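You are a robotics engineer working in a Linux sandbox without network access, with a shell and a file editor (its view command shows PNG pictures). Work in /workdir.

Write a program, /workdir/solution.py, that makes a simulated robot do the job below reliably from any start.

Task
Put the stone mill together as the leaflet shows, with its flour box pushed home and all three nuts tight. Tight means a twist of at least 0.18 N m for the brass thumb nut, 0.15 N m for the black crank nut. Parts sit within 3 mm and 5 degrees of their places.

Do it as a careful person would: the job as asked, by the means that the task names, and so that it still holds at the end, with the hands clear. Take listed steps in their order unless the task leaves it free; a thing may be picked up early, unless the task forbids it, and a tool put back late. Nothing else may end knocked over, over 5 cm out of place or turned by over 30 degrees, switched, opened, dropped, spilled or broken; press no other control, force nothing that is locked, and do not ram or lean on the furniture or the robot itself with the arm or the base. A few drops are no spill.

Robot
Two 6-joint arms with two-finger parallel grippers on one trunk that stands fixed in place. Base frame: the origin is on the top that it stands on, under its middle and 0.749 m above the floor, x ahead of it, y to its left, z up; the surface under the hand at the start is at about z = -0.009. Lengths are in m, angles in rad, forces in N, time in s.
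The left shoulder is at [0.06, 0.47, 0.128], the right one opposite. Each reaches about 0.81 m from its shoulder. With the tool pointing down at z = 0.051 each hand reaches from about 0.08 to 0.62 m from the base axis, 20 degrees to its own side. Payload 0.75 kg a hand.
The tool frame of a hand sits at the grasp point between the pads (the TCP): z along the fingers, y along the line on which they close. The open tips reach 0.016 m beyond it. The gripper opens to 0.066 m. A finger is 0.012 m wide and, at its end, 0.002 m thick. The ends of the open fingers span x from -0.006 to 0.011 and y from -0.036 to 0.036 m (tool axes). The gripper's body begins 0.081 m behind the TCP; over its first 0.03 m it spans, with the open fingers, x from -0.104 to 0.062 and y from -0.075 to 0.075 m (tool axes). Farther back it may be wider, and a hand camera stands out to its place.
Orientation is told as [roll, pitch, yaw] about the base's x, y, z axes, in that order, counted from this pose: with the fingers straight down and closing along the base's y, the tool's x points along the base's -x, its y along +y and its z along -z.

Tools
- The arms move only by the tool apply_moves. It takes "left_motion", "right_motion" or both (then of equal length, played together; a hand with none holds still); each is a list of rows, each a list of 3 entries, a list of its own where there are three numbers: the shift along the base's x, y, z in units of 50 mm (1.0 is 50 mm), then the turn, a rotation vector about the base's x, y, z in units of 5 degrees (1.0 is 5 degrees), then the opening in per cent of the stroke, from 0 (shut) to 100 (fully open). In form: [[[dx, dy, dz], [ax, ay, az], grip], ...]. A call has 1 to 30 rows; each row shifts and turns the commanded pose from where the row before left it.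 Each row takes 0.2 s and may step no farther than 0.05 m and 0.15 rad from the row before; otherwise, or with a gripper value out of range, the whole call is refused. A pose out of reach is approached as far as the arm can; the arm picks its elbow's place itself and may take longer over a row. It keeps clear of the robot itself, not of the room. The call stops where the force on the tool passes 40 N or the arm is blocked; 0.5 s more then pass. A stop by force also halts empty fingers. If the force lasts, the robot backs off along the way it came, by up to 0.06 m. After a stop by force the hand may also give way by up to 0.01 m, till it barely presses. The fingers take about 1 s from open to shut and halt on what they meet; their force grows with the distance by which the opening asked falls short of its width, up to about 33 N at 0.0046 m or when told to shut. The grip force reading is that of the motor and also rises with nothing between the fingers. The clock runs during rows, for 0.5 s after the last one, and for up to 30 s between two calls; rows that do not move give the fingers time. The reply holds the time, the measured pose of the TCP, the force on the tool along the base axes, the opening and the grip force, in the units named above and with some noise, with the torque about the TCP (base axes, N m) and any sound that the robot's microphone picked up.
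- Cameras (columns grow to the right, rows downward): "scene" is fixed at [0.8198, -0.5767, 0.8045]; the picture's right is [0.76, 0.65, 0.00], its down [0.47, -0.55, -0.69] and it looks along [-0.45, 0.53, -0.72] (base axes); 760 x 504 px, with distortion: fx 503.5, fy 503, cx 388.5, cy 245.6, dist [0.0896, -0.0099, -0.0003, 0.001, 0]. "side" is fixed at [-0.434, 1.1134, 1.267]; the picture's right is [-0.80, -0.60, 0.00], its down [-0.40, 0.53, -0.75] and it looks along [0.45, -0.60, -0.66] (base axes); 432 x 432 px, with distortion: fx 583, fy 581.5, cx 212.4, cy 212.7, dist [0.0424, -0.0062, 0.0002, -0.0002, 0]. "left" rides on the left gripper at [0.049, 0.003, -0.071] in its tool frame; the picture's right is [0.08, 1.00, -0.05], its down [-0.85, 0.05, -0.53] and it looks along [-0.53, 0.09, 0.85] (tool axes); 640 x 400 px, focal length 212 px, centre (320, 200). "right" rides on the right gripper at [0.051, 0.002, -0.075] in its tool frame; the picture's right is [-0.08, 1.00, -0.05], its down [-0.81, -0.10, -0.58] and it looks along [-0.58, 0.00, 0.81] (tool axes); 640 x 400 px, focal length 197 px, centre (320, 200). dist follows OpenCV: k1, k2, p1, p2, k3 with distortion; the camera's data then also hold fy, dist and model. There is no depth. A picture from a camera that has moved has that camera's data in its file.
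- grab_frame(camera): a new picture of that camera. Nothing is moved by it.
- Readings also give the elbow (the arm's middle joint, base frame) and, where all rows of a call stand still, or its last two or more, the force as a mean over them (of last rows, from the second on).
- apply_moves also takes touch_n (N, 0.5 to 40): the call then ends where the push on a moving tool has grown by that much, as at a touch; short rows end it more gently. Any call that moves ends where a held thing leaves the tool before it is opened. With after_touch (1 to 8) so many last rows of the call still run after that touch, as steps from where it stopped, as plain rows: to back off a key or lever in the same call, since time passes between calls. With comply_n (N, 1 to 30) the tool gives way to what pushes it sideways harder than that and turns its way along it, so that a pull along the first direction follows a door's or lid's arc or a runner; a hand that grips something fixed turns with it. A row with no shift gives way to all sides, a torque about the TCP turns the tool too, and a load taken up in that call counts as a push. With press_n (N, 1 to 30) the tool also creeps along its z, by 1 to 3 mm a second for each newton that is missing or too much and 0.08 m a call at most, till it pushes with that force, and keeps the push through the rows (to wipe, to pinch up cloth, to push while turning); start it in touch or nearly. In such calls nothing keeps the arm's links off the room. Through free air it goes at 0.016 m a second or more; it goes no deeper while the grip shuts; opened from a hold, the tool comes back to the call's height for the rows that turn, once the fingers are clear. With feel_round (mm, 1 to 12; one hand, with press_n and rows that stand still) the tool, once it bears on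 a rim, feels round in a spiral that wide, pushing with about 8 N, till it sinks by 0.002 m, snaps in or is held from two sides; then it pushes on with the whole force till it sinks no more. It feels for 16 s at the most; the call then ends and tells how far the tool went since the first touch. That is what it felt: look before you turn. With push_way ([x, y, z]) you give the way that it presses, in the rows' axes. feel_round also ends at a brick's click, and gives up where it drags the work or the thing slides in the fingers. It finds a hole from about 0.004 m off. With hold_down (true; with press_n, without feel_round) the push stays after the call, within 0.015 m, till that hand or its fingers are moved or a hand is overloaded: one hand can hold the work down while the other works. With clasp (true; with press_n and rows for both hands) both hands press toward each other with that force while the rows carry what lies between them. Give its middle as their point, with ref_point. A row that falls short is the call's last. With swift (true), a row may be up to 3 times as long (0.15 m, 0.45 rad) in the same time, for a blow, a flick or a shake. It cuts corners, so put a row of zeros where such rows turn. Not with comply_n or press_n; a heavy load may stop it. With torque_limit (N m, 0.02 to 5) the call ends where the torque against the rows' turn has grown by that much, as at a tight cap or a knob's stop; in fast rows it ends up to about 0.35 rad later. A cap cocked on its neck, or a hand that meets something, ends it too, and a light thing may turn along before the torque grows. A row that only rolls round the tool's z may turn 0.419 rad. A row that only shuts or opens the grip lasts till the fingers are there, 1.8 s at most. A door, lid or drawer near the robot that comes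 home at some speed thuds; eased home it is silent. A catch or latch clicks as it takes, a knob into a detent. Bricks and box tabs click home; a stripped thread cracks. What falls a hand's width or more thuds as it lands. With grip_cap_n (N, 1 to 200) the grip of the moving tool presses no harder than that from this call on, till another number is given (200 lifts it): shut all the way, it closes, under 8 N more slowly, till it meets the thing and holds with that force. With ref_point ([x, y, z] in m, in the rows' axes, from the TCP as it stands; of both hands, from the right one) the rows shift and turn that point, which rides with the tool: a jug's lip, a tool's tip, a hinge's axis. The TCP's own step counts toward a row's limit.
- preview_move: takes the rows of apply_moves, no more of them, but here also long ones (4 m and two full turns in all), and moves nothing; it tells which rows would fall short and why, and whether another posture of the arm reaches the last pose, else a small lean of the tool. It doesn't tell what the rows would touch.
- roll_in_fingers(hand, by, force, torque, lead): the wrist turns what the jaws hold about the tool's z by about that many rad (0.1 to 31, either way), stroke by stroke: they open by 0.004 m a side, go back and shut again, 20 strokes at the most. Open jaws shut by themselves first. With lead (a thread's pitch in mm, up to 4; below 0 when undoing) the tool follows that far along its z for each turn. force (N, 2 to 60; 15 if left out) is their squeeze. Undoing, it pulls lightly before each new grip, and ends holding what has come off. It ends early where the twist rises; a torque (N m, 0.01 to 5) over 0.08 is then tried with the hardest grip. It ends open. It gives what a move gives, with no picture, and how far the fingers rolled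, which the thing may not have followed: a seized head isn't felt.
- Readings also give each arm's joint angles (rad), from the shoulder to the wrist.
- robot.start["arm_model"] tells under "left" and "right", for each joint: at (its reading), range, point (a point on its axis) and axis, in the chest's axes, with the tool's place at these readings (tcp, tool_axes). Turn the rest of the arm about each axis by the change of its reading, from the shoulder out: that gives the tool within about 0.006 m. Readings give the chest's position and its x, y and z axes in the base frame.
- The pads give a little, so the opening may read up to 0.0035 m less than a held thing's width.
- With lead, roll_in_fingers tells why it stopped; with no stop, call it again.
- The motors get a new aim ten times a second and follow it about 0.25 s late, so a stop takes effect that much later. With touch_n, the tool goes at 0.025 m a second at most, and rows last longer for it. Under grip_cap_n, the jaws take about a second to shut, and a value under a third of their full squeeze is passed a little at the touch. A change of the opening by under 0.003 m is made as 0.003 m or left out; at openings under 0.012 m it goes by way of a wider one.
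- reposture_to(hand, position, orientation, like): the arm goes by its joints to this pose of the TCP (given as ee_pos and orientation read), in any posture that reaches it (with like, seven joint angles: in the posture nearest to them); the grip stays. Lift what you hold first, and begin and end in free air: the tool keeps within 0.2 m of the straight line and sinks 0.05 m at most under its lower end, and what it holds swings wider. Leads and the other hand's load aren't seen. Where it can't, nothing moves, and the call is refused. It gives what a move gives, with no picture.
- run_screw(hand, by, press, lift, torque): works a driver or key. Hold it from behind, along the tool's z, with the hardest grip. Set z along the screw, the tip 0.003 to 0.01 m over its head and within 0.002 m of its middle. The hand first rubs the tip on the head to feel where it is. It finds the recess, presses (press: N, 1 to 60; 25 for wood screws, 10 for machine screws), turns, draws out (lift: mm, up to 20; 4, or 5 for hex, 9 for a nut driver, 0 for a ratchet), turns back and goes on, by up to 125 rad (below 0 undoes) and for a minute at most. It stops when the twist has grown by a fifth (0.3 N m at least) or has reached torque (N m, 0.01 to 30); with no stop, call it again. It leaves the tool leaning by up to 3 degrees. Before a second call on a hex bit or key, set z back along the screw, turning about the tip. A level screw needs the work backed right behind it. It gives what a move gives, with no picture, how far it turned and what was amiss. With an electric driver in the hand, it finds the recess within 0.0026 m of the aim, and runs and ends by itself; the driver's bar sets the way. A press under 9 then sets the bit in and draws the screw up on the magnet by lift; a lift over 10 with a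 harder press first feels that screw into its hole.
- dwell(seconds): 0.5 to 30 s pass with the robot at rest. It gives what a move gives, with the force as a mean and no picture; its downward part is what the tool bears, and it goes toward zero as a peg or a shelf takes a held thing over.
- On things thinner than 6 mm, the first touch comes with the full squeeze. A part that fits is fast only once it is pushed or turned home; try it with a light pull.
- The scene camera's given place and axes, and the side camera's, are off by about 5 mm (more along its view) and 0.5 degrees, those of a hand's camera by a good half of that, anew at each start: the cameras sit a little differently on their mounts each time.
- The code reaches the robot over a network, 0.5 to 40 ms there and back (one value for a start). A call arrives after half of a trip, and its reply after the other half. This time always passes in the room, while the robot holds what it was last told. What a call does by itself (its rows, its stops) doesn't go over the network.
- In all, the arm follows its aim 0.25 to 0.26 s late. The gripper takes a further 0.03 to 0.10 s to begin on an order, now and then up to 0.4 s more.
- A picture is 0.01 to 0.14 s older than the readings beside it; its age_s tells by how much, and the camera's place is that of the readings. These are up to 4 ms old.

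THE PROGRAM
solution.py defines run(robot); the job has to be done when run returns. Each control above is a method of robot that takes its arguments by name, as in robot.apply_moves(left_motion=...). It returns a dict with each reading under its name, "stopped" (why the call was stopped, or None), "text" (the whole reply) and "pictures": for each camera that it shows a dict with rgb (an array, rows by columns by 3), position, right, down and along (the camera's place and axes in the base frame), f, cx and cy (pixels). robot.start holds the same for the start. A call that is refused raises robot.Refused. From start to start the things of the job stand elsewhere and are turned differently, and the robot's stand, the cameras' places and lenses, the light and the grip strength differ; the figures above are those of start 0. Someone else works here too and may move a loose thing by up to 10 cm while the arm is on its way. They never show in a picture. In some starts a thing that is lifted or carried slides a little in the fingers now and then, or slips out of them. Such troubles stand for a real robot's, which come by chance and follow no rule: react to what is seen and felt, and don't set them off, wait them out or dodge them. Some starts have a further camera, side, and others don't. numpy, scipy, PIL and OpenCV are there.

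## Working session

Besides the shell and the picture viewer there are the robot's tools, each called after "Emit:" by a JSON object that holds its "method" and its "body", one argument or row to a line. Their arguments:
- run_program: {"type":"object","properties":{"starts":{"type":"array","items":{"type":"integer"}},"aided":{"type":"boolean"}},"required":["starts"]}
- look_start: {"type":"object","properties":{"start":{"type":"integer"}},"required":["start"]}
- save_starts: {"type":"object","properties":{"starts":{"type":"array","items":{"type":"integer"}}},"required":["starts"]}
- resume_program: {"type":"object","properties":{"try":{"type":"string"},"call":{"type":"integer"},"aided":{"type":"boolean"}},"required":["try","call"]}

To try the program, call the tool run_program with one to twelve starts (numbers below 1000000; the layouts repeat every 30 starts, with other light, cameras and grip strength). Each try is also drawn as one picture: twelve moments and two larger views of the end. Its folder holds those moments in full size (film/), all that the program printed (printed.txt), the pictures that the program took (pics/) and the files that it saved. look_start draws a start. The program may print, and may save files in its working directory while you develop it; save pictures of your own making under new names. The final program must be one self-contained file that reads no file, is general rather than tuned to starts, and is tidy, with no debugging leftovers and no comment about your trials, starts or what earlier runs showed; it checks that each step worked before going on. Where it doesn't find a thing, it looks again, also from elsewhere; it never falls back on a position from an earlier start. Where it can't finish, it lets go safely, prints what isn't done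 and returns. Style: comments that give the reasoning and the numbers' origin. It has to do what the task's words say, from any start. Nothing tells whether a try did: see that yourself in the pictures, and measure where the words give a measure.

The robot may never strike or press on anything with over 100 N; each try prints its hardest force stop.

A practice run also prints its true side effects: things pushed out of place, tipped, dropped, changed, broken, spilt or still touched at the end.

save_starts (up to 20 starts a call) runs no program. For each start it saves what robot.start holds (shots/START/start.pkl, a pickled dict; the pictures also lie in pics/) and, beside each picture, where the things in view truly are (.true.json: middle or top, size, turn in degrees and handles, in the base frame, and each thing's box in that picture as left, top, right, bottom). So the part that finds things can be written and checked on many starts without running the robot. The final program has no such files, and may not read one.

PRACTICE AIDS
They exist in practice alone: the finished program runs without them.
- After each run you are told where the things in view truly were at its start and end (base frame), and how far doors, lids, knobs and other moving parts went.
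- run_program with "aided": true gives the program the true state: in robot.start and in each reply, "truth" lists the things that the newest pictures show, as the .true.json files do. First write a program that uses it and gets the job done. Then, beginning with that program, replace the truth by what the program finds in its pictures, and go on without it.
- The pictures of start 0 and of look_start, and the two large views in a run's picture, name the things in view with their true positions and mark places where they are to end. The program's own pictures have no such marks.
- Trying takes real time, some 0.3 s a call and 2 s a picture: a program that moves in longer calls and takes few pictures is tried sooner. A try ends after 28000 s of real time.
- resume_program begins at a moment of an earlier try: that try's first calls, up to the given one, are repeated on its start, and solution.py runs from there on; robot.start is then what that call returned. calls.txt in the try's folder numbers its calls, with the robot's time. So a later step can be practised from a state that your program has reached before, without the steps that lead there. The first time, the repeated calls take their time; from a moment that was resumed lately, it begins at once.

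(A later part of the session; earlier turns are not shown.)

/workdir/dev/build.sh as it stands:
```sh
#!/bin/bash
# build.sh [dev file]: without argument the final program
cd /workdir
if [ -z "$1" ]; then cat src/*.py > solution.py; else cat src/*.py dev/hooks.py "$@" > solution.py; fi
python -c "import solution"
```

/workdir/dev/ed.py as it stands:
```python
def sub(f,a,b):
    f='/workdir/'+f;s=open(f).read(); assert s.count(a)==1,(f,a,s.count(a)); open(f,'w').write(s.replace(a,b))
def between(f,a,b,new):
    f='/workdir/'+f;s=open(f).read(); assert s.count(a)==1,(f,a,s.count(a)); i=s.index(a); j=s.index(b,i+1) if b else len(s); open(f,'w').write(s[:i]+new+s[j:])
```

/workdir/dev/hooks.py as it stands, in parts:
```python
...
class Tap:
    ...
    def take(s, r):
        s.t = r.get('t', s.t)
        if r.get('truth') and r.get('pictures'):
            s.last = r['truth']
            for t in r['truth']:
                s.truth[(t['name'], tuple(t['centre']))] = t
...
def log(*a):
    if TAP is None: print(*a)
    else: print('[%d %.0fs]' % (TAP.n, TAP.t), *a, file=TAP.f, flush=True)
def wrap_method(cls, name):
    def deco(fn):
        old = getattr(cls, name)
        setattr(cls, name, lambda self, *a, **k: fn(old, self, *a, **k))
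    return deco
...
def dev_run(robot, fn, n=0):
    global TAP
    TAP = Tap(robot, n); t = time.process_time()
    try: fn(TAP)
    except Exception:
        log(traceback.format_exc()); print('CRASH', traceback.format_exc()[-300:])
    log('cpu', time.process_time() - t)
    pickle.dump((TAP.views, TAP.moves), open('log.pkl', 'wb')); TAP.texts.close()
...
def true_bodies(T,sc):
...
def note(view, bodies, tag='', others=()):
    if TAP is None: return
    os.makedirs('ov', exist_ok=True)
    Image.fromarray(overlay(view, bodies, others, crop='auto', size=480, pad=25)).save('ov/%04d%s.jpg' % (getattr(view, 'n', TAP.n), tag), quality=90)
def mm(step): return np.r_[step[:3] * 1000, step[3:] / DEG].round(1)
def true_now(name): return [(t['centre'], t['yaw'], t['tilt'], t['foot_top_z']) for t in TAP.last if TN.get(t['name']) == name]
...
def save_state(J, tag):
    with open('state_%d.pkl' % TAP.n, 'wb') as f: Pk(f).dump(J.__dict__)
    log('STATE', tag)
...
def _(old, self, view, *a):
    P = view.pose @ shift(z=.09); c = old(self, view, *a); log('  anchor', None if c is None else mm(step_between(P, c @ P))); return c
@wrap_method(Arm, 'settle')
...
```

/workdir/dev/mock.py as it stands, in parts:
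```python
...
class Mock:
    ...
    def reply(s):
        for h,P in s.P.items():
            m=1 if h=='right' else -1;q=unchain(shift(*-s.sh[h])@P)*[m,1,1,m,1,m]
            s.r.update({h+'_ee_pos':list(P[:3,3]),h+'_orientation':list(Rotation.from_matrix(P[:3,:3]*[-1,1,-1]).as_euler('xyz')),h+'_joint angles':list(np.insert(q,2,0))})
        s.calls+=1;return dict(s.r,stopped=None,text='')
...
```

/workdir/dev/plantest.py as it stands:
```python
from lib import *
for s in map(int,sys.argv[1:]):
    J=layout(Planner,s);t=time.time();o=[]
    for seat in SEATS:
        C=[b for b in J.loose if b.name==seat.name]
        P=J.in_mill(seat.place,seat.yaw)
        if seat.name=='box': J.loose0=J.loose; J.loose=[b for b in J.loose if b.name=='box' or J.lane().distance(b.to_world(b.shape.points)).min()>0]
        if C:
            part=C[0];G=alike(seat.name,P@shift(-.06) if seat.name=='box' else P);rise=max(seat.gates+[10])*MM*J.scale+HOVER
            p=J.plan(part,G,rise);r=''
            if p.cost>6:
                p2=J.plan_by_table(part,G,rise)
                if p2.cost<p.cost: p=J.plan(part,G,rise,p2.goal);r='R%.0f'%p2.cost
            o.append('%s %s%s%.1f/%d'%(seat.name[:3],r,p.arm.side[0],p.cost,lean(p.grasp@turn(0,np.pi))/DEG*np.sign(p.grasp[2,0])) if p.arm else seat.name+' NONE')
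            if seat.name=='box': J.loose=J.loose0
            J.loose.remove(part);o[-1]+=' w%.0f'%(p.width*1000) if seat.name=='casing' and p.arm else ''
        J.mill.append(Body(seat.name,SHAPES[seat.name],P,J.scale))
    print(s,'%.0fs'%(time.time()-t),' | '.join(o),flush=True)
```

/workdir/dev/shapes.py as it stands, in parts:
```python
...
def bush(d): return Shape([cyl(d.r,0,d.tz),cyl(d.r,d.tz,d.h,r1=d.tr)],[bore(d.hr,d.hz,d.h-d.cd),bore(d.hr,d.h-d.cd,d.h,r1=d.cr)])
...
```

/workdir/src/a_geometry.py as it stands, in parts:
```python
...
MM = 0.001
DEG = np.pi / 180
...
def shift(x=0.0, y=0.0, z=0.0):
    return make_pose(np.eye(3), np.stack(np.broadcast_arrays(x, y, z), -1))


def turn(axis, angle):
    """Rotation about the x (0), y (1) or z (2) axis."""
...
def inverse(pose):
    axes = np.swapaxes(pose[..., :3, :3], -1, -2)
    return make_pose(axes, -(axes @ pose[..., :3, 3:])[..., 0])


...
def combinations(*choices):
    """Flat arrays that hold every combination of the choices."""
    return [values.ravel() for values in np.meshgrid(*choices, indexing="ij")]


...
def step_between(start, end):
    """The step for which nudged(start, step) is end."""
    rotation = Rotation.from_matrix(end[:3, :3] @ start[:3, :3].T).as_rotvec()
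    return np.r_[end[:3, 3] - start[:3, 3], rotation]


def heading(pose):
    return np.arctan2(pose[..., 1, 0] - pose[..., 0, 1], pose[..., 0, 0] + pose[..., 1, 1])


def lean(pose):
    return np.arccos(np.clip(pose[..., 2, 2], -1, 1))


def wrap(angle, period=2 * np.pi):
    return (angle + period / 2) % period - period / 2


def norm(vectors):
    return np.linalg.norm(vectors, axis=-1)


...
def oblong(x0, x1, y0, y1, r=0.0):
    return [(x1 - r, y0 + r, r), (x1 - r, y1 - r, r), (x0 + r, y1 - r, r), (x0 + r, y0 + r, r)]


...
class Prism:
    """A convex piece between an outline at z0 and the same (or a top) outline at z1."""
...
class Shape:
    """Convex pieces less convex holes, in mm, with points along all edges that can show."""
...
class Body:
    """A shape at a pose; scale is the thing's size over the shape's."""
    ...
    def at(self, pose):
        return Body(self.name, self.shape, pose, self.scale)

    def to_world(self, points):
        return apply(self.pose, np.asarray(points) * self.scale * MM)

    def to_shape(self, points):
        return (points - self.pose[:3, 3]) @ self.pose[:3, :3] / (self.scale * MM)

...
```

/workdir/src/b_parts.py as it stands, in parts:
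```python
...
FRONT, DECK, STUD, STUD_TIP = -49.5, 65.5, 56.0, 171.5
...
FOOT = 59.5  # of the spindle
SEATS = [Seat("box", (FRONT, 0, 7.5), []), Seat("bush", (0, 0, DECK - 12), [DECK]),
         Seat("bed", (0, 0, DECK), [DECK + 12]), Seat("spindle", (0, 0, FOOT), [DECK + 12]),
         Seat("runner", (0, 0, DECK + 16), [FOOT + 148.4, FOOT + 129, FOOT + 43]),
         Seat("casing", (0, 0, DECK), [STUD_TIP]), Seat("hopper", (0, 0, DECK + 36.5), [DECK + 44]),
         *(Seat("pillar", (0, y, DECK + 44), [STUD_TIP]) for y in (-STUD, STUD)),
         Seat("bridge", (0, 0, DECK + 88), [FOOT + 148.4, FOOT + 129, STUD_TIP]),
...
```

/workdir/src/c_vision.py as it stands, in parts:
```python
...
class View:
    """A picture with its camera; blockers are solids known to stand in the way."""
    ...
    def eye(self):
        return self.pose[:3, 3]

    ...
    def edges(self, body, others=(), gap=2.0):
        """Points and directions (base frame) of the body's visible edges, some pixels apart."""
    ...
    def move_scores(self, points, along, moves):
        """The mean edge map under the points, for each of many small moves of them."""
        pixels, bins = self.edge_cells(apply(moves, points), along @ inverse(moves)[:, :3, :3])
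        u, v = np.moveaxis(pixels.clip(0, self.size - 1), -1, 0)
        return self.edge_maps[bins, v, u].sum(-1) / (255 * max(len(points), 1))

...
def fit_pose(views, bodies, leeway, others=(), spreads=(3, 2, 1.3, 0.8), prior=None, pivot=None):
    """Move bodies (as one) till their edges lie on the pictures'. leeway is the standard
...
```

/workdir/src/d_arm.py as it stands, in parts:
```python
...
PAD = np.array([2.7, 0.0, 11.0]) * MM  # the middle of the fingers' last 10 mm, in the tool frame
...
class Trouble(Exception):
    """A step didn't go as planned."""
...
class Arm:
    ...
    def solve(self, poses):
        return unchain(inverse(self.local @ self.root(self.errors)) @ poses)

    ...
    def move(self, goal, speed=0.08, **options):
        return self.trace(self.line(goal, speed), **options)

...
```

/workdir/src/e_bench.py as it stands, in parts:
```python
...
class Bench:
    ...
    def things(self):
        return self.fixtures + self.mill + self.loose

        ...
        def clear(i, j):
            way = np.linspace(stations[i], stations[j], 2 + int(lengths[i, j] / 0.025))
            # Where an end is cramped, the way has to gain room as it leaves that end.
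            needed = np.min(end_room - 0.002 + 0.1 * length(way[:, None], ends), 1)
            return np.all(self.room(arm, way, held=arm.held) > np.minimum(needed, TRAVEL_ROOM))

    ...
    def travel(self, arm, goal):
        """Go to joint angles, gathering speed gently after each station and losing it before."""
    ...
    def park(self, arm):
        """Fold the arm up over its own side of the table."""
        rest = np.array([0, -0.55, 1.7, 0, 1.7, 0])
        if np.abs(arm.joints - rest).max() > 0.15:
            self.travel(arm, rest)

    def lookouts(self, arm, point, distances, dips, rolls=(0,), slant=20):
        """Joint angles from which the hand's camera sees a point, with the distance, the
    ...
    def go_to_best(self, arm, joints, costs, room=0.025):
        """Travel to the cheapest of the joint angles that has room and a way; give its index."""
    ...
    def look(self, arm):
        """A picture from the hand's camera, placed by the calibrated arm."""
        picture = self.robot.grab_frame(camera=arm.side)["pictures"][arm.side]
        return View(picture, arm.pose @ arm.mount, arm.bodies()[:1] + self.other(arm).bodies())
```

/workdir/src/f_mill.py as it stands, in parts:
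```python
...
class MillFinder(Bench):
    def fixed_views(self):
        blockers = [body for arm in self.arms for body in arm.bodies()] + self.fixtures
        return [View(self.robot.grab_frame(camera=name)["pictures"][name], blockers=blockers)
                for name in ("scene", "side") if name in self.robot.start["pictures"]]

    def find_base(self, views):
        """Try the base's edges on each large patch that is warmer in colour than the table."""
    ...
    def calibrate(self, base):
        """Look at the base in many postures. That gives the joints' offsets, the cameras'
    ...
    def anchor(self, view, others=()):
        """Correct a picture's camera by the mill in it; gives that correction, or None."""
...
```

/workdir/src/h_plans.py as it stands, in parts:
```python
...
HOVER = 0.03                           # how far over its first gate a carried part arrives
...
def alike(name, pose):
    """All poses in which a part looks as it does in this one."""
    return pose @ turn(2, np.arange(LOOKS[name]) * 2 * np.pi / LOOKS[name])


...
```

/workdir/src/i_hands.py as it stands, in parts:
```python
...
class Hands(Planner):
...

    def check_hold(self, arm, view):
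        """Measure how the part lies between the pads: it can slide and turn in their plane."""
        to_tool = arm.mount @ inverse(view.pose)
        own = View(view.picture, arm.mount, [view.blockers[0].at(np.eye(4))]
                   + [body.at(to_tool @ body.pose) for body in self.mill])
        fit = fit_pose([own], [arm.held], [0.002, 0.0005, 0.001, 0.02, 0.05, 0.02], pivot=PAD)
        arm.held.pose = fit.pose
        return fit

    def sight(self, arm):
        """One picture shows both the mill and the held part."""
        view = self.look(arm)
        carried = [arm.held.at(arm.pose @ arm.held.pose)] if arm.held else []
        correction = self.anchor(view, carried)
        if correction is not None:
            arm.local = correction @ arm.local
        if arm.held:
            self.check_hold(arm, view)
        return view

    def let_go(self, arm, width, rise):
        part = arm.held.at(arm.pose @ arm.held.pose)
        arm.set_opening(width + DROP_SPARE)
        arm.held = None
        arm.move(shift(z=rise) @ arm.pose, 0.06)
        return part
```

```bash
cd /workdir && python - <<'E'
import sys; sys.path.insert(0,'dev')
from ed import *
between('src/i_hands.py','    def check_hold','    def sight','''    def check_hold(self, arm, view):
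        """Measure how the part lies between the pads: it can slide and turn in their plane."""
        held, to_tool = arm.held, arm.mount @ inverse(view.pose)
        own = View(view.picture, arm.mount, [view.blockers[0].at(np.eye(4))]
                   + [body.at(to_tool @ body.pose) for body in self.mill])
        x, z, tilt = combinations(np.arange(-5, 6), np.arange(-8, 9), np.arange(-12, 13, 1.5))
        slips = shift(x * MM + PAD[0], 0, z * MM + PAD[2]) @ turn(1, tilt * DEG) @ shift(*-PAD)
        scores = own.move_scores(*own.edges(held, gap=3), slips) - 0.005 * norm(np.c_[x, z, tilt])
        firm, slid = (fit_pose([own], [held.at(pose)], [0.002, 0.0005, 0.001, 0.02, 0.05, 0.02],
                               pivot=PAD) for pose in (held.pose, slips[scores.argmax()] @ held.pose))
        fit = slid if slid.support > firm.support + 0.03 else firm
        held.pose = fit.pose
        return fit

''')
E
cat > src/j_fit.py <<'E'


# ======================================================================================
# Fitting the parts that are lowered into place
# ======================================================================================

class Fitter(Hands):
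    def fitted(self, name):
        return next((body for body in self.mill if body.name == name), None)

    def over_seat(self, seat, goal, gate, above):
        """The part's pose with its foot so far above a gate. The spindle leans in its bush."""
        pose = shift(z=(gate - seat.place[2]) * self.scale * MM + above) @ goal
        spindle = self.fitted("spindle")
        if gate > STUD_TIP or seat.name == "runner":
            pose[:2, 3] = spindle.to_world([0, 0, gate - FOOT])[:2]
        if seat.name in ("runner", "crank"):
            pose = pose @ turn(2, wrap(heading(spindle.pose) - heading(pose), np.pi / 2))
        return pose

    def pass_gate(self, arm, pose_at):
        """Lower the held part through a gate. Going down only, the joints keep sliding and
        follow small corrections; up and down, friction would swallow them."""
        def lower(above, speed, aside=np.zeros(2), **options):
            arm.move(shift(*aside) @ pose_at(above) @ inverse(arm.held.pose), speed, **options)

        def height():
            return (arm.pose @ arm.held.pose - pose_at(0))[2, 3]

        for attempt in range(8):
            aside = min(attempt, 3) * 0.0005 * np.array([np.cos(2.4 * attempt), np.sin(2.4 * attempt)])
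            if height() > 0.016:
                lower(0.012, 0.05)
            self.sight(arm)
            for above in (0.007, 0.004, 0.0015):
                if above < height() - 0.001:
                    lower(above, 0.03, aside)
            lower(-0.005, 0.015, aside, touching=True)
            if height() < -0.003:
                return
            lower(0.012, 0.05, touching=True)
        raise Trouble(f"the {arm.held.name} doesn't go in")

    def inspect(self, arm, point, count=2):
        """Close pictures of a point on the mill, from well apart."""
        joints, distance, dip, bearing, _ = self.lookouts(arm, point, (0.13, 0.15, 0.18),
                                                          (20, 35, 50), range(-90, 91, 30), 10)
        views, costs = [], 15 * distance + np.abs(dip - 0.6)
        for _ in range(count):
            chosen = self.go_to_best(arm, joints, costs + 0.3 * norm(joints - arm.joints))
            costs = costs + 2 * np.cos(bearing - bearing[chosen]) ** 2
            views.append(self.look(arm))
            self.anchor(views[-1])
        return views

    def measure_spindle(self, views):
        spindle = self.fitted("spindle")
        others = [body for body in self.things() if body is not spindle]
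        fits = [fit_pose(views, [spindle.at(spindle.pose @ turn(2, yaw * DEG))],
                         [0.0002, 0.0002, 0.001, 0.03, 0.03, 0.1], others, (6, 4, 2.5, 1.5, 0.8))
                for yaw in (0, -15, 15, -30, 30, 45)]
        best = max(fits, key=lambda fit: fit.support + 0.02 * (fit is fits[0]))
        spindle.pose = best.pose
        return fits

    def put_on(self, seat, plan):
        arm = plan.arm
        self.travel(arm, arm.solve(self.over_seat(seat, plan.goal, self.top_gate(seat), HOVER)
                                   @ inverse(arm.held.pose)))
        self.sight(arm)
        for gate in seat.gates:
            self.pass_gate(arm, functools.partial(self.over_seat, seat, plan.goal, gate))
        for above in (0.004, -0.004):
            goal = self.over_seat(seat, plan.goal, seat.place[2], above) @ inverse(arm.held.pose)
            if goal[2, 3] < arm.pose[2, 3]:
                arm.move(goal, 0.03, touching=True)
        self.sight(arm)

    def top_gate(self, seat):
        """The height of the highest thing that the part has to get over."""
        threaded = self.fitted("spindle") and not any(seat.place[:2])
        return FOOT + 148.4 if threaded else seat.gates[0]
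E
cat >> dev/hooks.py <<'E'
def in_mill(J, P): return np.r_[J.mill[0].to_shape(P[:3, 3]), step_between(np.eye(4), inverse(J.mill[0].pose @ turn(2, heading(inverse(J.mill[0].pose) @ P))) @ P)[3:5] / DEG, heading(inverse(J.mill[0].pose) @ P) / DEG].round(1)
def true_in_mill(J, name):
    return [(J.mill[0].to_shape(np.r_[c[:2], z[0]]).round(1).tolist(), round(y - heading(J.mill[0].pose) / DEG), t) for c, y, t, z in true_now(name) if norm(c[:2] - J.mill[0].pose[:2, 3]) < .12]
TRACE = []
@wrap_method(Arm, 'move')
def _(old, self, goal, *a, **k):
    r = old(self, goal, *a, **k)
    if TRACE and self.held:
        log('    z %.1f' % in_mill(TRACE[0], goal @ self.held.pose)[2], 'err', mm(step_between(goal @ self.held.pose, self.pose @ self.held.pose)), 'F', np.array(self.reply[self.side + '_wrist_force']).round())
    return r
@wrap_method(Fitter, 'put_on')
def _(old, self, seat, plan):
    TRACE.append(self)
    try: return old(self, seat, plan)
    finally:
        TRACE.clear(); a = plan.arm
        if a.held: log('  put', in_mill(self, a.pose @ a.held.pose), true_in_mill(self, seat.name))
@wrap_method(Fitter, 'measure_spindle')
def _(old, self, views):
    r = old(self, views); log('  spindle', in_mill(self, self.fitted('spindle').pose), [(round(f.support, 2), round(in_mill(self, f.pose)[5])) for f in r], true_in_mill(self, 'spindle')); return r
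def begin(cls, tap):
    J = cls(tap)
    for arm in J.arms: J.park(arm)
    bases = J.find_base(J.fixed_views())
    J.loose = true_bodies(list(tap.truth.values()), bases[0].scale)
    J.unseen.append(Body('clutter', Shape([Prism(oblong(150, 900, -330, 330), 0, 150)], spacing=500), np.eye(4)))
    J.quiet = 1; views = J.calibrate(bases[0]); b = J.mill[0]; J.unseen = []; J.quiet = 0
    T = list(tap.truth.values()); J.loose = true_bodies(T, J.scale)
    log('mill', b.pose[:3, 3] * 1000, 'yaw %.1f scale %.4f' % (heading(b.pose) / DEG, b.scale), len(views), 'true table', min(t['foot_top_z'][0] for t in T), [t['size'][2] / .1484 for t in T if 'steel' in t['name']], len(J.loose))
    for p in J.loose: p.pose[2, 3] = J.table + (4 * MM * J.scale if p.name == 'spindle' else 0)
    save_state(J, 'calibrated'); return J
E
sed -i "s/c = old(self, view, \*a); log('  anchor'/c = old(self, view, *a); getattr(self, 'quiet', 0) or log('  anchor'/" dev/hooks.py
cat > dev/x_one.py <<'E'
def main(tap):
    J = begin(Fitter, tap)
    for seat in SEATS[1:10]:
        rise = (J.top_gate(seat) - seat.place[2]) * MM * J.scale + HOVER
        G = alike(seat.name, J.in_mill(seat.place, seat.yaw))
        plan, part = min([(J.plan(b, G, rise), b) for b in J.loose if b.name == seat.name], key=lambda p: p[0].cost); arm = plan.arm
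        log('=====', seat.name, plan.cost, arm.side, lean(plan.grasp) / DEG)
        J.take(part, plan)
        J.put_on(seat, plan)
        p = J.let_go(arm, plan.width, 0.04); J.mill.append(p.at(plan.goal))
        V = J.inspect(arm, J.mill[-1].middle)
        if J.fitted('spindle'): J.measure_spindle(V)
        p = J.mill[-1]; f = fit_pose(V, [p], [.002] * 3 + [.03] * 3, J.mill[:-1]); log('DONE', seat.name, '%.2f' % f.support, in_mill(J, f.pose), true_in_mill(J, seat.name))
        for v in V: note(v, J.mill[1:], 'done', J.mill[:1])
        save_state(J, seat.name)
def run(robot): dev_run(robot, main)
E
dev/build.sh dev/x_one.py && timeout 500 python dev/plantest.py 1 2 4 5 6 8 9 10 12 13 14 15 2>&1 | cut -c1-250
```

```text
1 5s box l2.7/-10 | bus r3.7/0 | bed r3.1/0 | spi r2.5/-29 | run r4.3/-50 | cas r3.5/40 w24 | hop r2.7/40 | pil R4r3.0/29 | pil r4.2/40 | bri r3.7/40 | thu r2.7/-29 | thu l4.4/-50 | cra r3.3/-50 | cra r3.8/-50
2 5s box l2.8/-20 | bus r4.1/0 | bed r3.0/0 | spi r1.9/-20 | run r4.5/-59 | cas l3.6/40 w23 | hop r2.8/40 | pil r3.3/40 | pil l3.7/49 | bri r3.0/29 | thu r2.4/-20 | thu r3.0/40 | cra R3r2.5/40 | cra r2.8/-40
4 7s box l1.5/-10 | bus l3.1/0 | bed r5.8/-59 | spi l2.6/-40 | run l3.5/-40 | cas l2.2/-20 w25 | hop l2.8/-20 | pil l3.3/29 | pil l2.3/19 | bri R4l2.9/40 | thu l3.4/40 | thu R4l2.7/-29 | cra R5l4.1/-50 | cra l3.2/-50
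5 5s box l1.8/-10 | bus l3.8/0 | bed l3.5/9 | spi r3.8/-50 | run r5.2/-59 | cas l3.6/-10 w23 | hop l2.8/40 | pil l3.8/40 | pil l2.6/29 | bri l4.3/40 | thu r4.1/-50 | thu R4l3.0/-29 | cra R7l4.8/-50 | cra l3.6/-50
6 7s box l2.0/9 | bus R5l3.4/0 | bed l3.2/0 | spi l3.2/-40 | run l4.7/-59 | cas l2.6/19 w25 | hop l3.1/-30 | pil l4.4/49 | pil l5.9/-20 | bri R5l4.4/-50 | thu l4.2/-50 | thu l2.9/-29 | cra R7l5.6/-59 | cra R5l4.2/-59
8 5s box l2.6/19 | bus r3.9/9 | bed l3.3/9 | spi r2.8/-29 | run r4.4/40 | cas l2.7/-20 w23 | hop r3.2/40 | pil l4.7/49 | pil l2.7/-29 | bri R6r4.8/-50 | thu l3.9/-50 | thu R4l3.2/-29 | cra r4.4/-59 | cra l3.9/-50
9 6s box r3.5/-29 | bus l3.3/9 | bed l2.5/9 | spi l2.4/-29 | run l3.4/-20 | cas l2.6/-10 w22 | hop l2.4/40 | pil l2.6/-29 | pil l2.1/19 | bri l3.2/-29 | thu l3.8/-40 | thu l2.5/-20 | cra R4l3.2/40 | cra l2.6/-40
10 6s box l1.9/-10 | bus r5.3/-50 | bed l3.5/9 | spi r3.5/-40 | run r4.7/-50 | cas R4l3.1/-20 w22 | hop l3.0/40 | pil l4.1/40 | pil l2.7/29 | bri R5l4.2/-50 | thu l3.8/-50 | thu l2.8/-29 | cra R6l4.7/-59 | cra R5l3.9/-50
12 5s box r3.1/-29 | bus l5.8/-59 | bed l2.5/0 | spi l2.2/-29 | run R6l4.3/40 | cas l2.2/-20 w24 | hop l2.3/40 | pil l2.7/-29 | pil l2.0/19 | bri R4l3.2/-29 | thu l3.0/29 | thu l2.0/-20 | cra l3.2/40 | cra l2.9/-40
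13 7s box l1.9/-10 | bus l3.2/0 | bed R5l3.2/0 | spi l3.3/49 | run l4.4/-59 | cas l2.9/-20 w23 | hop l3.1/40 | pil l3.5/40 | pil l2.4/19 | bri l3.9/40 | thu l4.2/40 | thu l2.6/-29 | cra R5l3.9/-50 | cra R5l3.6/-50
14 9s box l2.4/-10 | bus r5.9/-59 | bed r5.7/-59 | spi r2.8/-40 | run l4.7/-59 | cas l3.2/29 w25 | hop l3.1/-30 | pil r4.3/49 | pil l3.3/40 | bri R6l5.3/-59 | thu r3.7/-50 | thu l3.3/-40 | crank NONE | crank nut NONE
15 3s box l2.4/-20 | bus r3.3/0 | bed r3.7/-10 | spi r2.6/-29 | run r3.9/-50 | cas r2.8/-20 w24 | hop l3.2/-40 | pil r4.1/49 | pil r3.8/-40 | bri r3.5/40 | thu r2.8/-29 | thu r3.3/-40 | cra R4r3.4/-50 | cra r3.5/-50
```

```bash
cd /workdir && sed -i 's/J=layout(Planner,s)/J=layout(Fitter,s)/; s/rise=max(seat.gates+\[10\])\*MM\*J.scale+HOVER/rise=(J.top_gate(seat)-seat.place[2] if seat.gates else 10)*MM*J.scale+HOVER/' dev/plantest.py
```

```text
(no output)
```

Emit:
{"method": "run_program", "body": {
  "starts": [2,9,5,15],
  "aided": true
}}

```text
start 2: the program ran to its end; ended at 802 s after 486 calls; force stops 0; side effects: none; picture: runs/018_start2/film.png
truly, at the start (base frame, m): flour box middle [0.402, 0.196, 0.015], turned 17.0 degrees; brass bush middle [0.299, 0.053, 0.008], turned -144.0 degrees; grey bed stone middle [0.141, -0.046, 0.004], turned 80.0 degrees; steel spindle middle [0.453, -0.29, 0.072], turned -166.0 degrees; beige runner stone middle [0.246, -0.031, 0.005], turned 67.0 degrees; stone casing middle [0.198, 0.24, 0.017], turned -132.0 degrees; wooden hopper middle [0.506, -0.138, 0.017], turned -69.0 degrees; black pillar middle [0.444, 0.09, 0.017], turned 168.0 degrees; black pillar middle [0.36, 0.308, 0.017], turned 130.0 degrees; green bridge middle [0.293, -0.322, 0.001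], turned 30.0 degrees; orange crank middle [0.152, -0.608, 0.021], turned 78.0 degrees; brass thumb nut middle [0.43, -0.468, 0.003], turned 170.0 degrees; brass thumb nut middle [0.239, -0.155, 0.003], turned 10.0 degrees; black crank nut middle [0.246, -0.493, 0.005], turned 174.0 degrees; spindle block middle [0.453, -0.29, 0.009], turned -104.0 degrees; leaflet middle [0.609, 0.192, 0.123], turned -90.0 degrees
truly, at the end (base frame, m): flour box middle [0.402, 0.196, 0.015], turned 17.0 degrees; brass bush middle [0.333, -0.114, 0.06], turned -60.0 degrees; grey bed stone middle [0.333, -0.115, 0.068], turned -88.0 degrees; steel spindle middle [0.333, -0.114, 0.123], turned -179.0 degrees; beige runner stone middle [0.333, -0.113, 0.084], turned -179.0 degrees; stone casing middle [0.333, -0.114, 0.081], turned -88.0 degrees; wooden hopper middle [0.334, -0.114, 0.116], turned -77.0 degrees; black pillar middle [0.334, -0.169, 0.124], turned -136.0 degrees; black pillar middle [0.331, -0.06, 0.124], turned 120.0 degrees; green bridge middle [0.333, -0.114, 0.151], turned 92.0 degrees; orange crank middle [0.152, -0.608, 0.021], turned 78.0 degrees; brass thumb nut middle [0.43, -0.468, 0.003], turned 170.0 degrees; brass thumb nut middle [0.239, -0.155, 0.003], turned 10.0 degrees; black crank nut middle [0.246, -0.493, 0.005], turned 174.0 degrees; spindle block middle [0.452, -0.292, 0.009], turned -104.0 degrees

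start 9: the program ran to its end; ended at 725 s after 469 calls; force stops 0; side effects: mill bridge is still touched; picture: runs/018_start9/film.png
truly, at the start (base frame, m): flour box middle [0.537, -0.044, 0.018], turned -131.0 degrees; brass bush middle [0.269, -0.05, 0.011], turned 40.0 degrees; grey bed stone middle [0.243, 0.338, 0.007], turned 28.0 degrees; steel spindle middle [0.414, -0.052, 0.073], turned -78.0 degrees; beige runner stone middle [0.205, 0.006, 0.008], turned 102.0 degrees; stone casing middle [0.51, 0.169, 0.02], turned -33.0 degrees; wooden hopper middle [0.186, 0.156, 0.02], turned 12.0 degrees; black pillar middle [0.301, 0.287, 0.02], turned 70.0 degrees; black pillar middle [0.087, 0.264, 0.02], turned 178.0 degrees; green bridge middle [0.206, -0.117, 0.004], turned 105.0 degrees; orange crank middle [0.453, -0.318, 0.024], turned 117.0 degrees; brass thumb nut middle [0.203, -0.229, 0.006], turned -21.0 degrees; brass thumb nut middle [0.108, -0.023, 0.006], turned 10.0 degrees; black crank nut middle [0.262, 0.466, 0.008], turned 48.0 degrees; spindle block middle [0.414, -0.052, 0.012], turned -74.0 degrees
truly, at the end (base frame, m): flour box middle [0.537, -0.044, 0.018], turned -131.0 degrees; brass bush middle [0.362, 0.134, 0.061], turned 64.0 degrees; grey bed stone middle [0.362, 0.134, 0.069], turned -89.0 degrees; steel spindle middle [0.362, 0.134, 0.123], turned -88.0 degrees; beige runner stone middle [0.362, 0.134, 0.085], turned -178.0 degrees; stone casing middle [0.362, 0.134, 0.082], turned -89.0 degrees; wooden hopper middle [0.362, 0.133, 0.116], turned 63.0 degrees; black pillar middle [0.361, 0.187, 0.123], turned 63.0 degrees; black pillar middle [0.362, 0.082, 0.123], turned 122.0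 degrees; green bridge middle [0.363, 0.133, 0.177], turned 91.0 degrees; orange crank middle [0.453, -0.318, 0.024], turned 117.0 degrees; brass thumb nut middle [0.203, -0.229, 0.006], turned -21.0 degrees; brass thumb nut middle [0.108, -0.023, 0.006], turned 10.0 degrees; black crank nut middle [0.262, 0.466, 0.008], turned 48.0 degrees; spindle block middle [0.414, -0.051, 0.012], turned -74.0 degrees; leaflet middle [0.517, 0.493, 0.128], turned -73.0 degrees
CRASH ss_gate(arm, functools.partial(self.over_seat, seat, plan.goal, gate))
    ~~~~~~~~~~~~~~^^^^^^^^^^^^^^^^^^^^^^^^^^^^^^^^^^^^^^^^^^^^^^^^^^^^^^^^^^^^^^^
  File "solution.py", line 1393, in pass_gate
    raise Trouble(f"the {arm.held.name} doesn't go in")
<run_path>.Trouble: the bridge doesn't go in

start 5: the program ran to its end; ended at 765 s after 459 calls; force stops 0; side effects: none; picture: runs/018_start5/film.png
truly, at the start (base frame, m): flour box middle [0.265, 0.442, 0.013], turned -63.0 degrees; brass bush middle [0.168, -0.003, 0.006], turned -178.0 degrees; grey bed stone middle [0.445, 0.328, 0.002], turned -96.0 degrees; steel spindle middle [0.602, -0.035, 0.069], turned 68.0 degrees; beige runner stone middle [0.541, -0.36, 0.003], turned 142.0 degrees; stone casing middle [0.34, -0.099, 0.015], turned 102.0 degrees; wooden hopper middle [0.213, 0.122, 0.015], turned 16.0 degrees; black pillar middle [0.325, 0.281, 0.015], turned 84.0 degrees; black pillar middle [0.296, 0.356, 0.015], turned 23.0 degrees; green bridge middle [0.16, -0.196, -0.001], turned 110.0 degrees; orange crank middle [0.623, -0.16, 0.019], turned 151.0 degrees; brass thumb nut middle [0.347, -0.242, 0.001], turned 93.0 degrees; brass thumb nut middle [0.259, -0.353, 0.001], turned -145.0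 degrees; black crank nut middle [0.18, 0.286, 0.003], turned 143.0 degrees; leaflet middle [0.632, 0.384, 0.132], turned -83.0 degrees; spindle block middle [0.602, -0.035, 0.007], turned -56.0 degrees
truly, at the end (base frame, m): flour box middle [0.265, 0.442, 0.013], turned -63.0 degrees; brass bush middle [0.381, 0.077, 0.058], turned -158.0 degrees; grey bed stone middle [0.381, 0.076, 0.065], turned 96.0 degrees; steel spindle middle [0.382, 0.077, 0.12], turned 98.0 degrees; beige runner stone middle [0.382, 0.078, 0.082], turned -172.0 degrees; stone casing middle [0.382, 0.077, 0.079], turned 97.0 degrees; wooden hopper middle [0.382, 0.077, 0.114], turned 116.0 degrees; black pillar middle [0.375, 0.131, 0.121], turned 38.0 degrees; black pillar middle [0.388, 0.024, 0.121], turned 6.0 degrees; green bridge middle [0.383, 0.077, 0.157], turned 98.0 degrees; orange crank middle [0.623, -0.16, 0.019], turned 151.0 degrees; brass thumb nut middle [0.347, -0.242, 0.001], turned 93.0 degrees; brass thumb nut middle [0.259, -0.353, 0.001], turned -145.0 degrees; black crank nut middle [0.18, 0.286, 0.003], turned 143.0 degrees; spindle block middle [0.6, -0.037, 0.007], turned -56.0 degrees

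start 15: the program ran to its end; ended at 447 s after 222 calls; force stops 0; side effects: none; picture: runs/018_start15/film.png
truly, at the start (base frame, m): flour box middle [0.169, 0.276, 0.014], turned 21.0 degrees; brass bush middle [0.295, -0.196, 0.006], turned 180.0 degrees; grey bed stone middle [0.188, 0.093, 0.002], turned -43.0 degrees; steel spindle middle [0.586, -0.112, 0.072], turned 48.0 degrees; beige runner stone middle [0.224, -0.247, 0.003], turned 148.0 degrees; stone casing middle [0.191, -0.075, 0.016], turned 144.0 degrees; wooden hopper middle [0.313, 0.38, 0.015], turned -83.0 degrees; black pillar middle [0.447, 0.131, 0.016], turned 130.0 degrees; black pillar middle [0.498, -0.03, 0.016], turned 140.0 degrees; green bridge middle [0.418, -0.246, -0.002], turned 69.0 degrees; orange crank middle [0.362, -0.51, 0.02], turned 3.0 degrees; brass thumb nut middle [0.489, -0.118, 0.001], turned 10.0 degrees; brass thumb nut middle [0.306, -0.309, 0.001], turned -142.0 degrees; black crank nut middle [0.525, -0.389, 0.003], turned -43.0 degrees; leaflet middle [0.595, 0.239, 0.116], turned -90.0 degrees; spindle block middle [0.586, -0.112, 0.007], turned -82.0 degrees
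truly, at the end (base frame, m): flour box middle [0.169, 0.276, 0.014], turned 21.0 degrees; brass bush middle [0.302, -0.194, 0.006], turned 177.0 degrees; grey bed stone middle [0.35, -0.072, 0.068], turned -84.0 degrees; steel spindle middle [0.349, -0.073, 0.123], turned 103.0 degrees; beige runner stone middle [0.224, -0.247, 0.003], turned 148.0 degrees; stone casing middle [0.191, -0.075, 0.016], turned 144.0 degrees; wooden hopper middle [0.313, 0.38, 0.015], turned -83.0 degrees; black pillar middle [0.447, 0.131, 0.016], turned 130.0 degrees; black pillar middle [0.498, -0.03, 0.016], turned 140.0 degrees; green bridge middle [0.418, -0.246, -0.002], turned 69.0 degrees; orange crank middle [0.362, -0.51, 0.02], turned 3.0 degrees; brass thumb nut middle [0.489, -0.118, 0.001], turned 10.0 degrees; brass thumb nut middle [0.306, -0.309, 0.001], turned -142.0 degrees; black crank nut middle [0.525, -0.389, 0.003], turned -43.0 degrees; spindle block middle [0.586, -0.115, 0.007], turned -82.0 degrees
CRASH f.support, f.count), mm(step_between(P, part.pose)), 'z %.1f' % ((part.pose[2, 3] - self.table) * 1000)); return f
             ~~~^^^^^^^^^^^^^^^^^^^^^^^^^^
  File "solution.py", line 1297, in spot
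    raise Lost(f"the {part.name} isn't where it was")
<run_path>.Lost: the runner isn't where it was
```

```bash
cd /workdir; for s in 2 9 5 15; do echo "--- $s"; grep -E "mill|DONE|=====|cpu|STOP|SOUND|REACH|REFUSED" runs/018_start$s/out.log | cut -c1-170; done; head -32 runs/018_start15/out.log | cut -c1-150
```

```text
--- 2
[94 245s] mill [ 330.1  -115.84   -4.81] yaw 1.1 scale 0.9672 20 true table -0.004 [0.9703504043126684] 16
[94 245s] ===== bush 4.087570185685985 right 180.0
[133 311s] DONE bush 0.74 [  0.1   0.2  53.3  -0.5   0.3 -60. ] [([3.0, 1.8, 54.6], -61, 0)]
[133 311s] ===== bed 2.9471970906776286 right 180.0
[170 366s] DONE bed 0.71 [ 0.2 -0.4 65.5  0.1 -0.1 -0.4] [([3.0, 0.8, 67.0], -89, 0)]
[170 366s] ===== spindle 1.8650000065402978 right 160.0
[206 418s] DONE spindle 0.67 [  0.1   0.2  56.9   0.   -0.  179.6] [([3.0, 1.8, 57.7], -180, 0)]
[206 418s] ===== runner 3.692883675698521 right 160.0
[262 494s] DONE runner 0.67 [  0.4   1.   81.6   0.1   0.  179.4] [([3.1, 2.9, 82.5], -180, 0)]
[262 494s] ===== casing 3.3888645946350167 left 140.0
[298 554s] DONE casing 0.85 [-0.  -0.6 65.5 -0.2 -0.1 -0.2] [([3.0, 0.8, 67.0], -89, 0)]
[298 554s] ===== hopper 2.6556065354234213 right 149.46074466343273
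[333 603s] DONE hopper 0.75 [  0.8   0.6 102.    0.5   0.1 -75. ] [([4.1, 1.8, 104.2], -78, 0)]
[333 603s] ===== pillar 3.307025356546936 right 140.0
[373 667s] DONE pillar 0.68 [  -0.3  -55.5  109.3   -0.2    1.  -135. ] [([3.0, -55.0, 110.4], -137, 0)]
[373 667s] ===== pillar 3.284302566381553 left 150.00000000000003
[417 725s] DONE pillar 0.67 [ -0.4  55.2 109.5  -0.7   0.5 119.6] [([3.0, -55.0, 110.4], -137, 0), ([2.1, 57.7, 110.4], 119, 0)]
[417 725s] ===== bridge 2.383835268122339 right 169.99999999999997
[486 802s] DONE bridge 0.73 [  -0.3    0.6  153.6   -0.9    0.3 -179.8] [([3.0, 1.8, 154.9], 91, 1)]
[486 802s] cpu 105.748084251
--- 9
[84 218s] mill [365.55 134.56  -1.96] yaw 1.3 scale 0.9376 20 true table -0.001 [0.9366576819407009] 16
[84 218s] ===== bush 3.3896653608487344 left 170.00000000000003
[124 279s] DONE bush 0.77 [-0.4  0.  53.6  0.6  0.4 60. ] [([-3.8, -0.5, 55.4], 61, 0)]
[124 279s] ===== bed 2.585256052937844 left 170.00000000000003
[160 332s] DONE bed 0.80 [ 0.5 -0.1 65.3  0.1 -0.  -0.1] [([-3.8, -0.5, 67.1], -90, 0)]
[160 332s] ===== spindle 2.4448675458650895 left 150.0
[201 384s] DONE spindle 0.74 [  0.1   0.9  56.4  -0.1   0.1 -90.1] [([-3.8, 0.6, 58.6], -91, 0)]
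[201 384s] ===== runner 3.183911991449602 left 160.0
[246 443s] DONE runner 0.71 [   0.8   -0.6   81.5    0.2   -0.  -179.6] [([-2.7, -0.5, 83.1], -179, 0)]
[246 443s] ===== casing 2.646746231792033 left 169.99999999999997
[283 502s] DONE casing 0.87 [ 0.1  0.1 65.5 -0.  -0.1  0.4] [([-3.8, -0.5, 67.1], -89, 0)]
[283 502s] ===== hopper 2.3543963484291837 left 149.46074466343273
[320 556s] DONE hopper 0.87 [  0.2  -0.7 101.9  -0.2   0.2  59.9] [([-3.8, -1.6, 104.5], 62, 0)]
[320 556s] ===== pillar 2.3604983591770314 left 169.99999999999997
[354 602s] DONE pillar 0.76 [  0.1 -55.7 108.9   0.1   0.5 119.8] [([-5.1, -56.0, 111.9], 121, 0)]
[354 602s] ===== pillar 2.1479106310107863 left 170.00000000000003
[389 650s] DONE pillar 0.78 [ -0.1  56.1 108.    0.3   0.2  59.9] [([-3.6, 56.0, 111.9], 62, 0), ([-5.1, -56.0, 111.9], 121, 0)]
[389 650s] ===== bridge 2.9995490951474952 left 160.0
[469 725s] cpu 100.812963637
--- 5
[92 238s] mill [378.34  78.7   -6.93] yaw 6.6 scale 0.9619 20 true table -0.006 [0.9636118598382748] 16
[92 238s] ===== bush 3.5648620179969726 left 180.0
[129 294s] DONE bush 0.72 [  -0.1   -0.    53.5   -0.8   -0.5 -165. ] [([2.5, -2.1, 55.0], -165, 0)]
[129 294s] ===== bed 3.132705556089633 left 180.0
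[165 349s] DONE bed 0.71 [ -0.1  -0.4  65.5   0.    0.3 179.4] [([2.4, -3.1, 67.5], 89, 0)]
[165 349s] ===== spindle 3.808977143963098 right 130.0
[204 407s] DONE spindle 0.68 [ 0.7  0.3 57.1 -0.1  0.1 90.2] [([3.6, -2.2, 58.1], 89, 0)]
[204 407s] ===== runner 4.669223458738242 right 120.00000000000001
[252 470s] DONE runner 0.75 [   0.6    1.1   81.8    0.2   -0.1 -180. ] [([3.7, -1.2, 83.1], -179, 0)]
[252 470s] ===== casing 3.0631098928175913 left 169.99999999999997
[291 539s] DONE casing 0.24 [  -0.5   -0.4   66.2    0.7   -0.1 -179.6] [([3.5, -3.2, 155.9], 90, 1)]
[291 539s] ===== hopper 2.7081021554051117 left 139.62738293069498
[327 600s] DONE hopper 0.83 [  0.2  -0.1 102.   -0.    0.1 104.5] [([3.6, -2.2, 103.9], 109, 0)]
[327 600s] ===== pillar 2.7818384731286585 left 160.0
[371 658s] DONE pillar 0.77 [  0.1 -55.7 108.4  -0.6   0.3   0. ] [([3.4, -57.6, 111.2], -1, 0)]
[371 658s] ===== pillar 2.367173360602629 left 169.99999999999997
[403 704s] DONE pillar 0.78 [  0.4  56.3 108.4  -0.6  -0.3  29.8] [([2.8, 54.4, 111.2], 31, 0), ([3.4, -57.6, 111.2], -1, 0)]
[403 704s] ===== bridge 3.506036736480566 left 150.0
[459 765s] DONE bridge 0.38 [ -0.2   2.1 158.    1.1   2.2 178.7] [([4.6, -2.3, 155.9], 91, 8)]
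[459 765s] cpu 98.11150007
--- 15
[92 265s] mill [346.95 -69.84  -6.13] yaw 5.7 scale 1.0073 20 true table -0.007 [1.0107816711590296] 16
[92 265s] ===== bush 3.162967372068262 right 180.0
[103 289s]    STOP apply_moves stopped in row 4 (right hand): the held thing left the tool; the commanded pose is now the measured one
[126 324s] DONE bush 0.16 [-1.2  0.5 53.2 -0.5 -0.5 30. ] []
[126 324s] ===== bed 3.6830037681599412 right 169.99999999999997
[164 374s] DONE bed 0.63 [ 0.3  0.3 65.4  0.   0.2 -0.7] [([2.8, -2.4, 65.6], -90, 0)]
[164 374s] ===== spindle 2.6894770685036566 right 150.0
[218 438s] DONE spindle 0.48 [-1.1 -0.8 59.5  0.2  0.2 96.3] [([1.7, -3.3, 53.7], 97, 0)]
[218 438s] ===== runner 4.026151502011207 right 130.0
[222 447s] cpu 69.756094667
[92 265s] mill [346.95 -69.84  -6.13] yaw 5.7 scale 1.0073 20 true table -0.007 [1.0107816711590296] 16
[92 265s] STATE calibrated
[92 265s] ===== bush 3.162967372068262 right 180.0
[96 282s]   spot bush sup 0.63 n 173 [-2.5  3.4 -1.6  0.   0.  -0.1] z -1.6
[97 283s]   settle 1 [ 0.   0.2  0.7 -0.2  0.1 -0.1]
[98 283s]   spot bush sup 0.61 n 194 [ 0.4  0.4  0.4  0.  -0.   1.4] z -1.2
[99 284s]   settle 1 [ 0.1  0.3  0.   0.2 -0.3 -0.3]
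[100 285s]   settle 1 [-0.   0.4 -0.5  0.2 -0.2 -0.2]
[101 286s]   settle 1 [-0.5 -0.3 -1.1 -0.1  0.1 -0.2]
[103 289s]    STOP apply_moves stopped in row 4 (right hand): the held thing left the tool; the commanded pose is now the measured one
[104 289s]   hold sup 0.30 n 44 [-1.8  0.3 -0.1 -0.2 -1.9 -0. ] w 0.0
[109 302s]   anchor [-0.3  0.2  0.9 -0.1  0.2  0.1]
[109 302s]   hold sup 0.30 n 45 [-0.1 -0.  -0.  -0.  -0.2  0. ] w 0.0
[110 303s]     z 77.4 err [-1.7  0.8  2.6  0.3 -0.   0.3] F [3. 5. 6.]
[111 303s]   anchor [ 0.1  0.  -0.3  0.1 -0.3 -0. ]
[111 303s]   hold sup 0.53 n 35 [ 0.5  0.1  8.3 -0.1  8.4 -0. ] w 0.0
[112 304s]     z 69.5 err [-0.3 -1.2 -0.5  0.1 -0.1  0. ] F [-11. -18.  -4.]
[113 305s]     z 67.0 err [ 0.  -0.6  1.3  0.  -0.1 -0.1] F [-4. -7.  2.]
[114 306s]     z 60.5 err [-0.3 -0.  -1.2 -0.3  0.1 -0.2] F [4. 5. 6.]
[115 307s]     z 57.5 err [-0.9  0.8  0.8 -0.1  0.2  0.3] F [ 6.  8. -3.]
[116 308s]     z 49.5 err [ 0.3  1.1  0.6 -0.3  0.1  0.5] F [2. 5. 7.]
[117 308s]   anchor [-0.1 -0.   0.3  0.   0.2 -0.1]
[117 308s]   hold sup 0.44 n 20 [-1.2 -0.2 -4.5  0.2 -7.4  0. ] w 0.0
[117 308s]   put [ 0.4  0.3 55.  -7.5  0.6 30.4] []
[122 317s]   anchor [ 0.5 -0.1 -1.  -0.  -0.1  0. ]
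[126 324s]   anchor [ 0.4 -1.  -1.2 -0.   0.1 -0. ]
[126 324s] DONE bush 0.16 [-1.2  0.5 53.2 -0.5 -0.5 30. ] []
[126 324s] STATE bush
[126 324s] ===== bed 3.6830037681599412 right 169.99999999999997
[130 332s]   spot bed sup 0.57 n 285 [-3.9  2.  -1.1 -0.  -0.   0.4] z -1.1
[131 334s]   settle 1 [ 0.6  0.1  1.7  0.  -0.  -0.2]
[132 334s]   spot bed sup 0.56 n 319 [-0.3  0.1 -0.3 -0.   0.  -0.9] z -1.4
```

```bash
cd /workdir && awk '/===== casing/,/DONE casing/' runs/018_start5/out.log | cut -c1-130 | tail -22; awk '/===== bridge/,/DONE bridge/' runs/018_start5/out.log | cut -c1-130 | grep -v anchor; tail -12 runs/018_start15/out.log | head -3
```

```text
[261 490s]   spot casing sup 0.81 n 383 [-0.1  0.1  0.1 -0.1  0.   0. ] z -0.1
[264 492s]   settle 3 [-0.5 -0.2 -1.4 -0.1  0.1  0. ]
[265 493s]   settle 1 [-0.3  0.6  0.2  0.1  0.  -0.2]
[266 494s]   settle 1 [ 0.3  0.6 -0.7  0.2 -0.   0.1]
[269 497s]   hold sup 0.84 n 231 [-0.5 -0.3  0.2  0.1 -0.1  0.3] w 22.4
[272 503s]   anchor [-0.1  0.1 -0.2 -0.2 -0.   0. ]
[272 503s]   hold sup 0.84 n 233 [-0.  -0.   0.1  0.1 -0.  -0. ] w 22.4
[273 505s]     z 184.0 err [ 0.3  0.3  0.6  0.   0.1 -0.2] F [ 16. -13.   7.]
[274 505s]   anchor [ 0.1  0.8 -0.  -0.1  0.  -0.1]
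[274 505s]   hold sup 0.84 n 227 [-0. -0.  0.  0. -0. -0.] w 22.4
[275 506s]     z 178.8 err [ 0.7  1.2  0.2  0.   0.  -0. ] F [10. -8.  6.]
[276 507s]     z 175.7 err [ 1.1  1.2 -1.9  0.   0.1  0.1] F [ 9. -7.  5.]
[277 508s]     z 166.3 err [ 0.5  1.  -0.3  0.  -0.1  0. ] F [10. -7.  6.]
[278 512s]     z 69.7 err [ 2.7 -3.  36.1 -3.  -2.1  0.6] F [-6. 11. 33.]
[279 514s]     z 61.3 err [ 2.9 -3.4 41.4 -3.4 -2.5  0.5] F [-9. 14. 35.]
[280 514s]   anchor [ 0.3  0.5  0.5  0.  -0.1  0.2]
[280 514s]   hold sup 0.32 n 109 [-5.6  0.9 -9.5  0.2 -1.7 -1. ] w 16.9
[280 514s]   put [   3.8   -6.7  115.9    5.4    1.7 -178.5] [([3.5, -3.2, 156.9], 90, 1)]
[286 526s]   anchor [ 0.  -0.8 -1.3  0.1  0.3  0. ]
[291 539s]   anchor [-0.4 -0.3 -1.   0.2  0.  -0.2]
[291 539s]   spindle [ 0.2 -0.  59.1 -0.1  1.1 71.2] [(np.float64(0.29), 75), (np.float64(0.32), 71), (np.float64(0.27), 100), (np
[291 539s] DONE casing 0.24 [  -0.5   -0.4   66.2    0.7   -0.1 -179.6] [([3.5, -3.2, 155.9], 90, 1)]
[403 704s] ===== bridge 3.506036736480566 left 150.0
[407 711s]   spot bridge sup 0.77 n 225 [-2.7  1.   0.1 -0.  -0.  -0.2] z 0.1
[408 712s]   settle 1 [-0.4  0.7 -3.3  0.2 -0.1 -0.2]
[409 712s]   spot bridge sup 0.75 n 296 [-0.3  0.1 -0.1 -0.  -0.  -0. ] z -0.1
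[414 716s]   settle 5 [ 0.3  0.2 -0.5  0.1 -0.2  0.3]
[415 717s]   settle 1 [-0.3 -0.8  1.2  0.  -0.1  0.1]
[420 721s]   settle 5 [-0.4 -0.7  1.9 -0.5  0.  -0.1]
[423 724s]   hold sup 0.75 n 296 [-0.2  0.1 -0.2 -0.8 -0.3  0.3] w 26.4
[426 730s]   hold sup 0.74 n 298 [ 0.   0.  -0.1 -0.3  0.1  0.2] w 26.3
[427 731s]     z 220.4 err [-1.   2.3  0.8  0.  -0.3 -0. ] F [ 2. -3.  7.]
[428 731s]   hold sup 0.73 n 298 [-0.   0.   0.1 -0.  -0.1 -0. ] w 26.3
[429 733s]     z 215.2 err [ 1.1  0.6  1.2 -0.2 -0.2  0.1] F [-1.  2.  3.]
[430 733s]     z 212.1 err [-0.3  1.  -2.1  0.3  0.   0. ] F [ 4. -1.  6.]
[431 734s]     z 202.7 err [-0.3 -0.3 -1.7  0.3  0.2 -0.2] F [ 2. -2.  7.]
[432 734s]   hold sup 0.73 n 295 [ 0.  -0.  -0.   0.4 -0.  -0.3] w 26.3
[433 736s]     z 195.8 err [ 0.9  0.8 -0.1  0.2 -0.1  0.2] F [ 16. -13.   4.]
[434 736s]     z 192.7 err [-0.4 -0.   1.6 -0.  -0.2  0.1] F [ 14. -12.   4.]
[435 737s]     z 190.1 err [-0.4  0.  -0.5  0.  -0.3 -0.2] F [ 3. -2.  6.]
[436 738s]     z 183.3 err [ 0.9  0.7 -0.8  0.2  0.1 -0.1] F [ 2. -3.  6.]
[437 738s]   hold sup 0.70 n 291 [ 0.1 -0.  -0.2  0.3  0.2  0.1] w 26.3
[438 740s]     z 178.8 err [ 0.3  0.4  1.2 -0.   0.1 -0.1] F [ 16. -14.   3.]
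[439 740s]     z 175.7 err [ 0.5  0.9  0.7  0.1 -0.4 -0.2] F [ 5. -3.  6.]
[440 741s]     z 173.1 err [-0.4  0.1  0.6 -0.1 -0.3 -0.1] F [ 3. -2.  6.]
[441 742s]     z 166.3 err [-1.2 -0.2  2.1 -0.2 -0.2 -0.2] F [-3.  3.  5.]
[442 743s]     z 184.0 err [-0.1  0.9  3.   0.2 -0.2 -0.1] F [ 4. -4. -5.]
[443 743s]   hold sup 0.72 n 299 [-0.1 -0.   0.2 -0.1 -1.5  0.2] w 26.4
[444 745s]     z 178.8 err [-0.1 -0.5  0.5 -0.1 -0.1 -0.3] F [-13.  11.  -5.]
[445 745s]     z 175.7 err [ 0.  -0.4 -2.1  0.2 -0.1  0.1] F [ 5. -3.  5.]
[446 747s]     z 166.3 err [ 0.1 -0.3  1.7 -0.1 -0.2  0. ] F [ 3. -4.  8.]
[447 748s]     z 157.7 err [ 0.1  0.4  4.7 -0.3 -0.3 -0.1] F [ 3. -1. 12.]
[448 749s]     z 149.3 err [ 0.1  0.2 12.5 -0.9 -0.7  0.1] F [ 3.  4. 21.]
[449 749s]   hold sup 0.78 n 246 [-0.4  0.  -0.1  0.6 -7.4 -0.3] w 26.4
[449 749s]   put [   0.5    0.2  162.7    8.1   -0.2 -179.8] [([4.6, -2.3, 155.9], 91, 8)]
[459 765s]   spindle [-0.1  0.2 55.4  0.1  0.3 87.4] [(np.float64(0.59), 87), (np.float64(0.58), 84), (np.float64(0.56), 94), (np.
[459 765s] DONE bridge 0.38 [ -0.2   2.1 158.    1.1   2.2 178.7] [([4.6, -2.3, 155.9], 91, 8)]
    ~~~~~~~~~^^^^^^^^^^^^^^^^^^^^^^^^^^^^^^^
  File "solution.py", line 1470, in <lambda>
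    setattr(cls, name, lambda self, *a, **k: fn(old, self, *a, **k))
```

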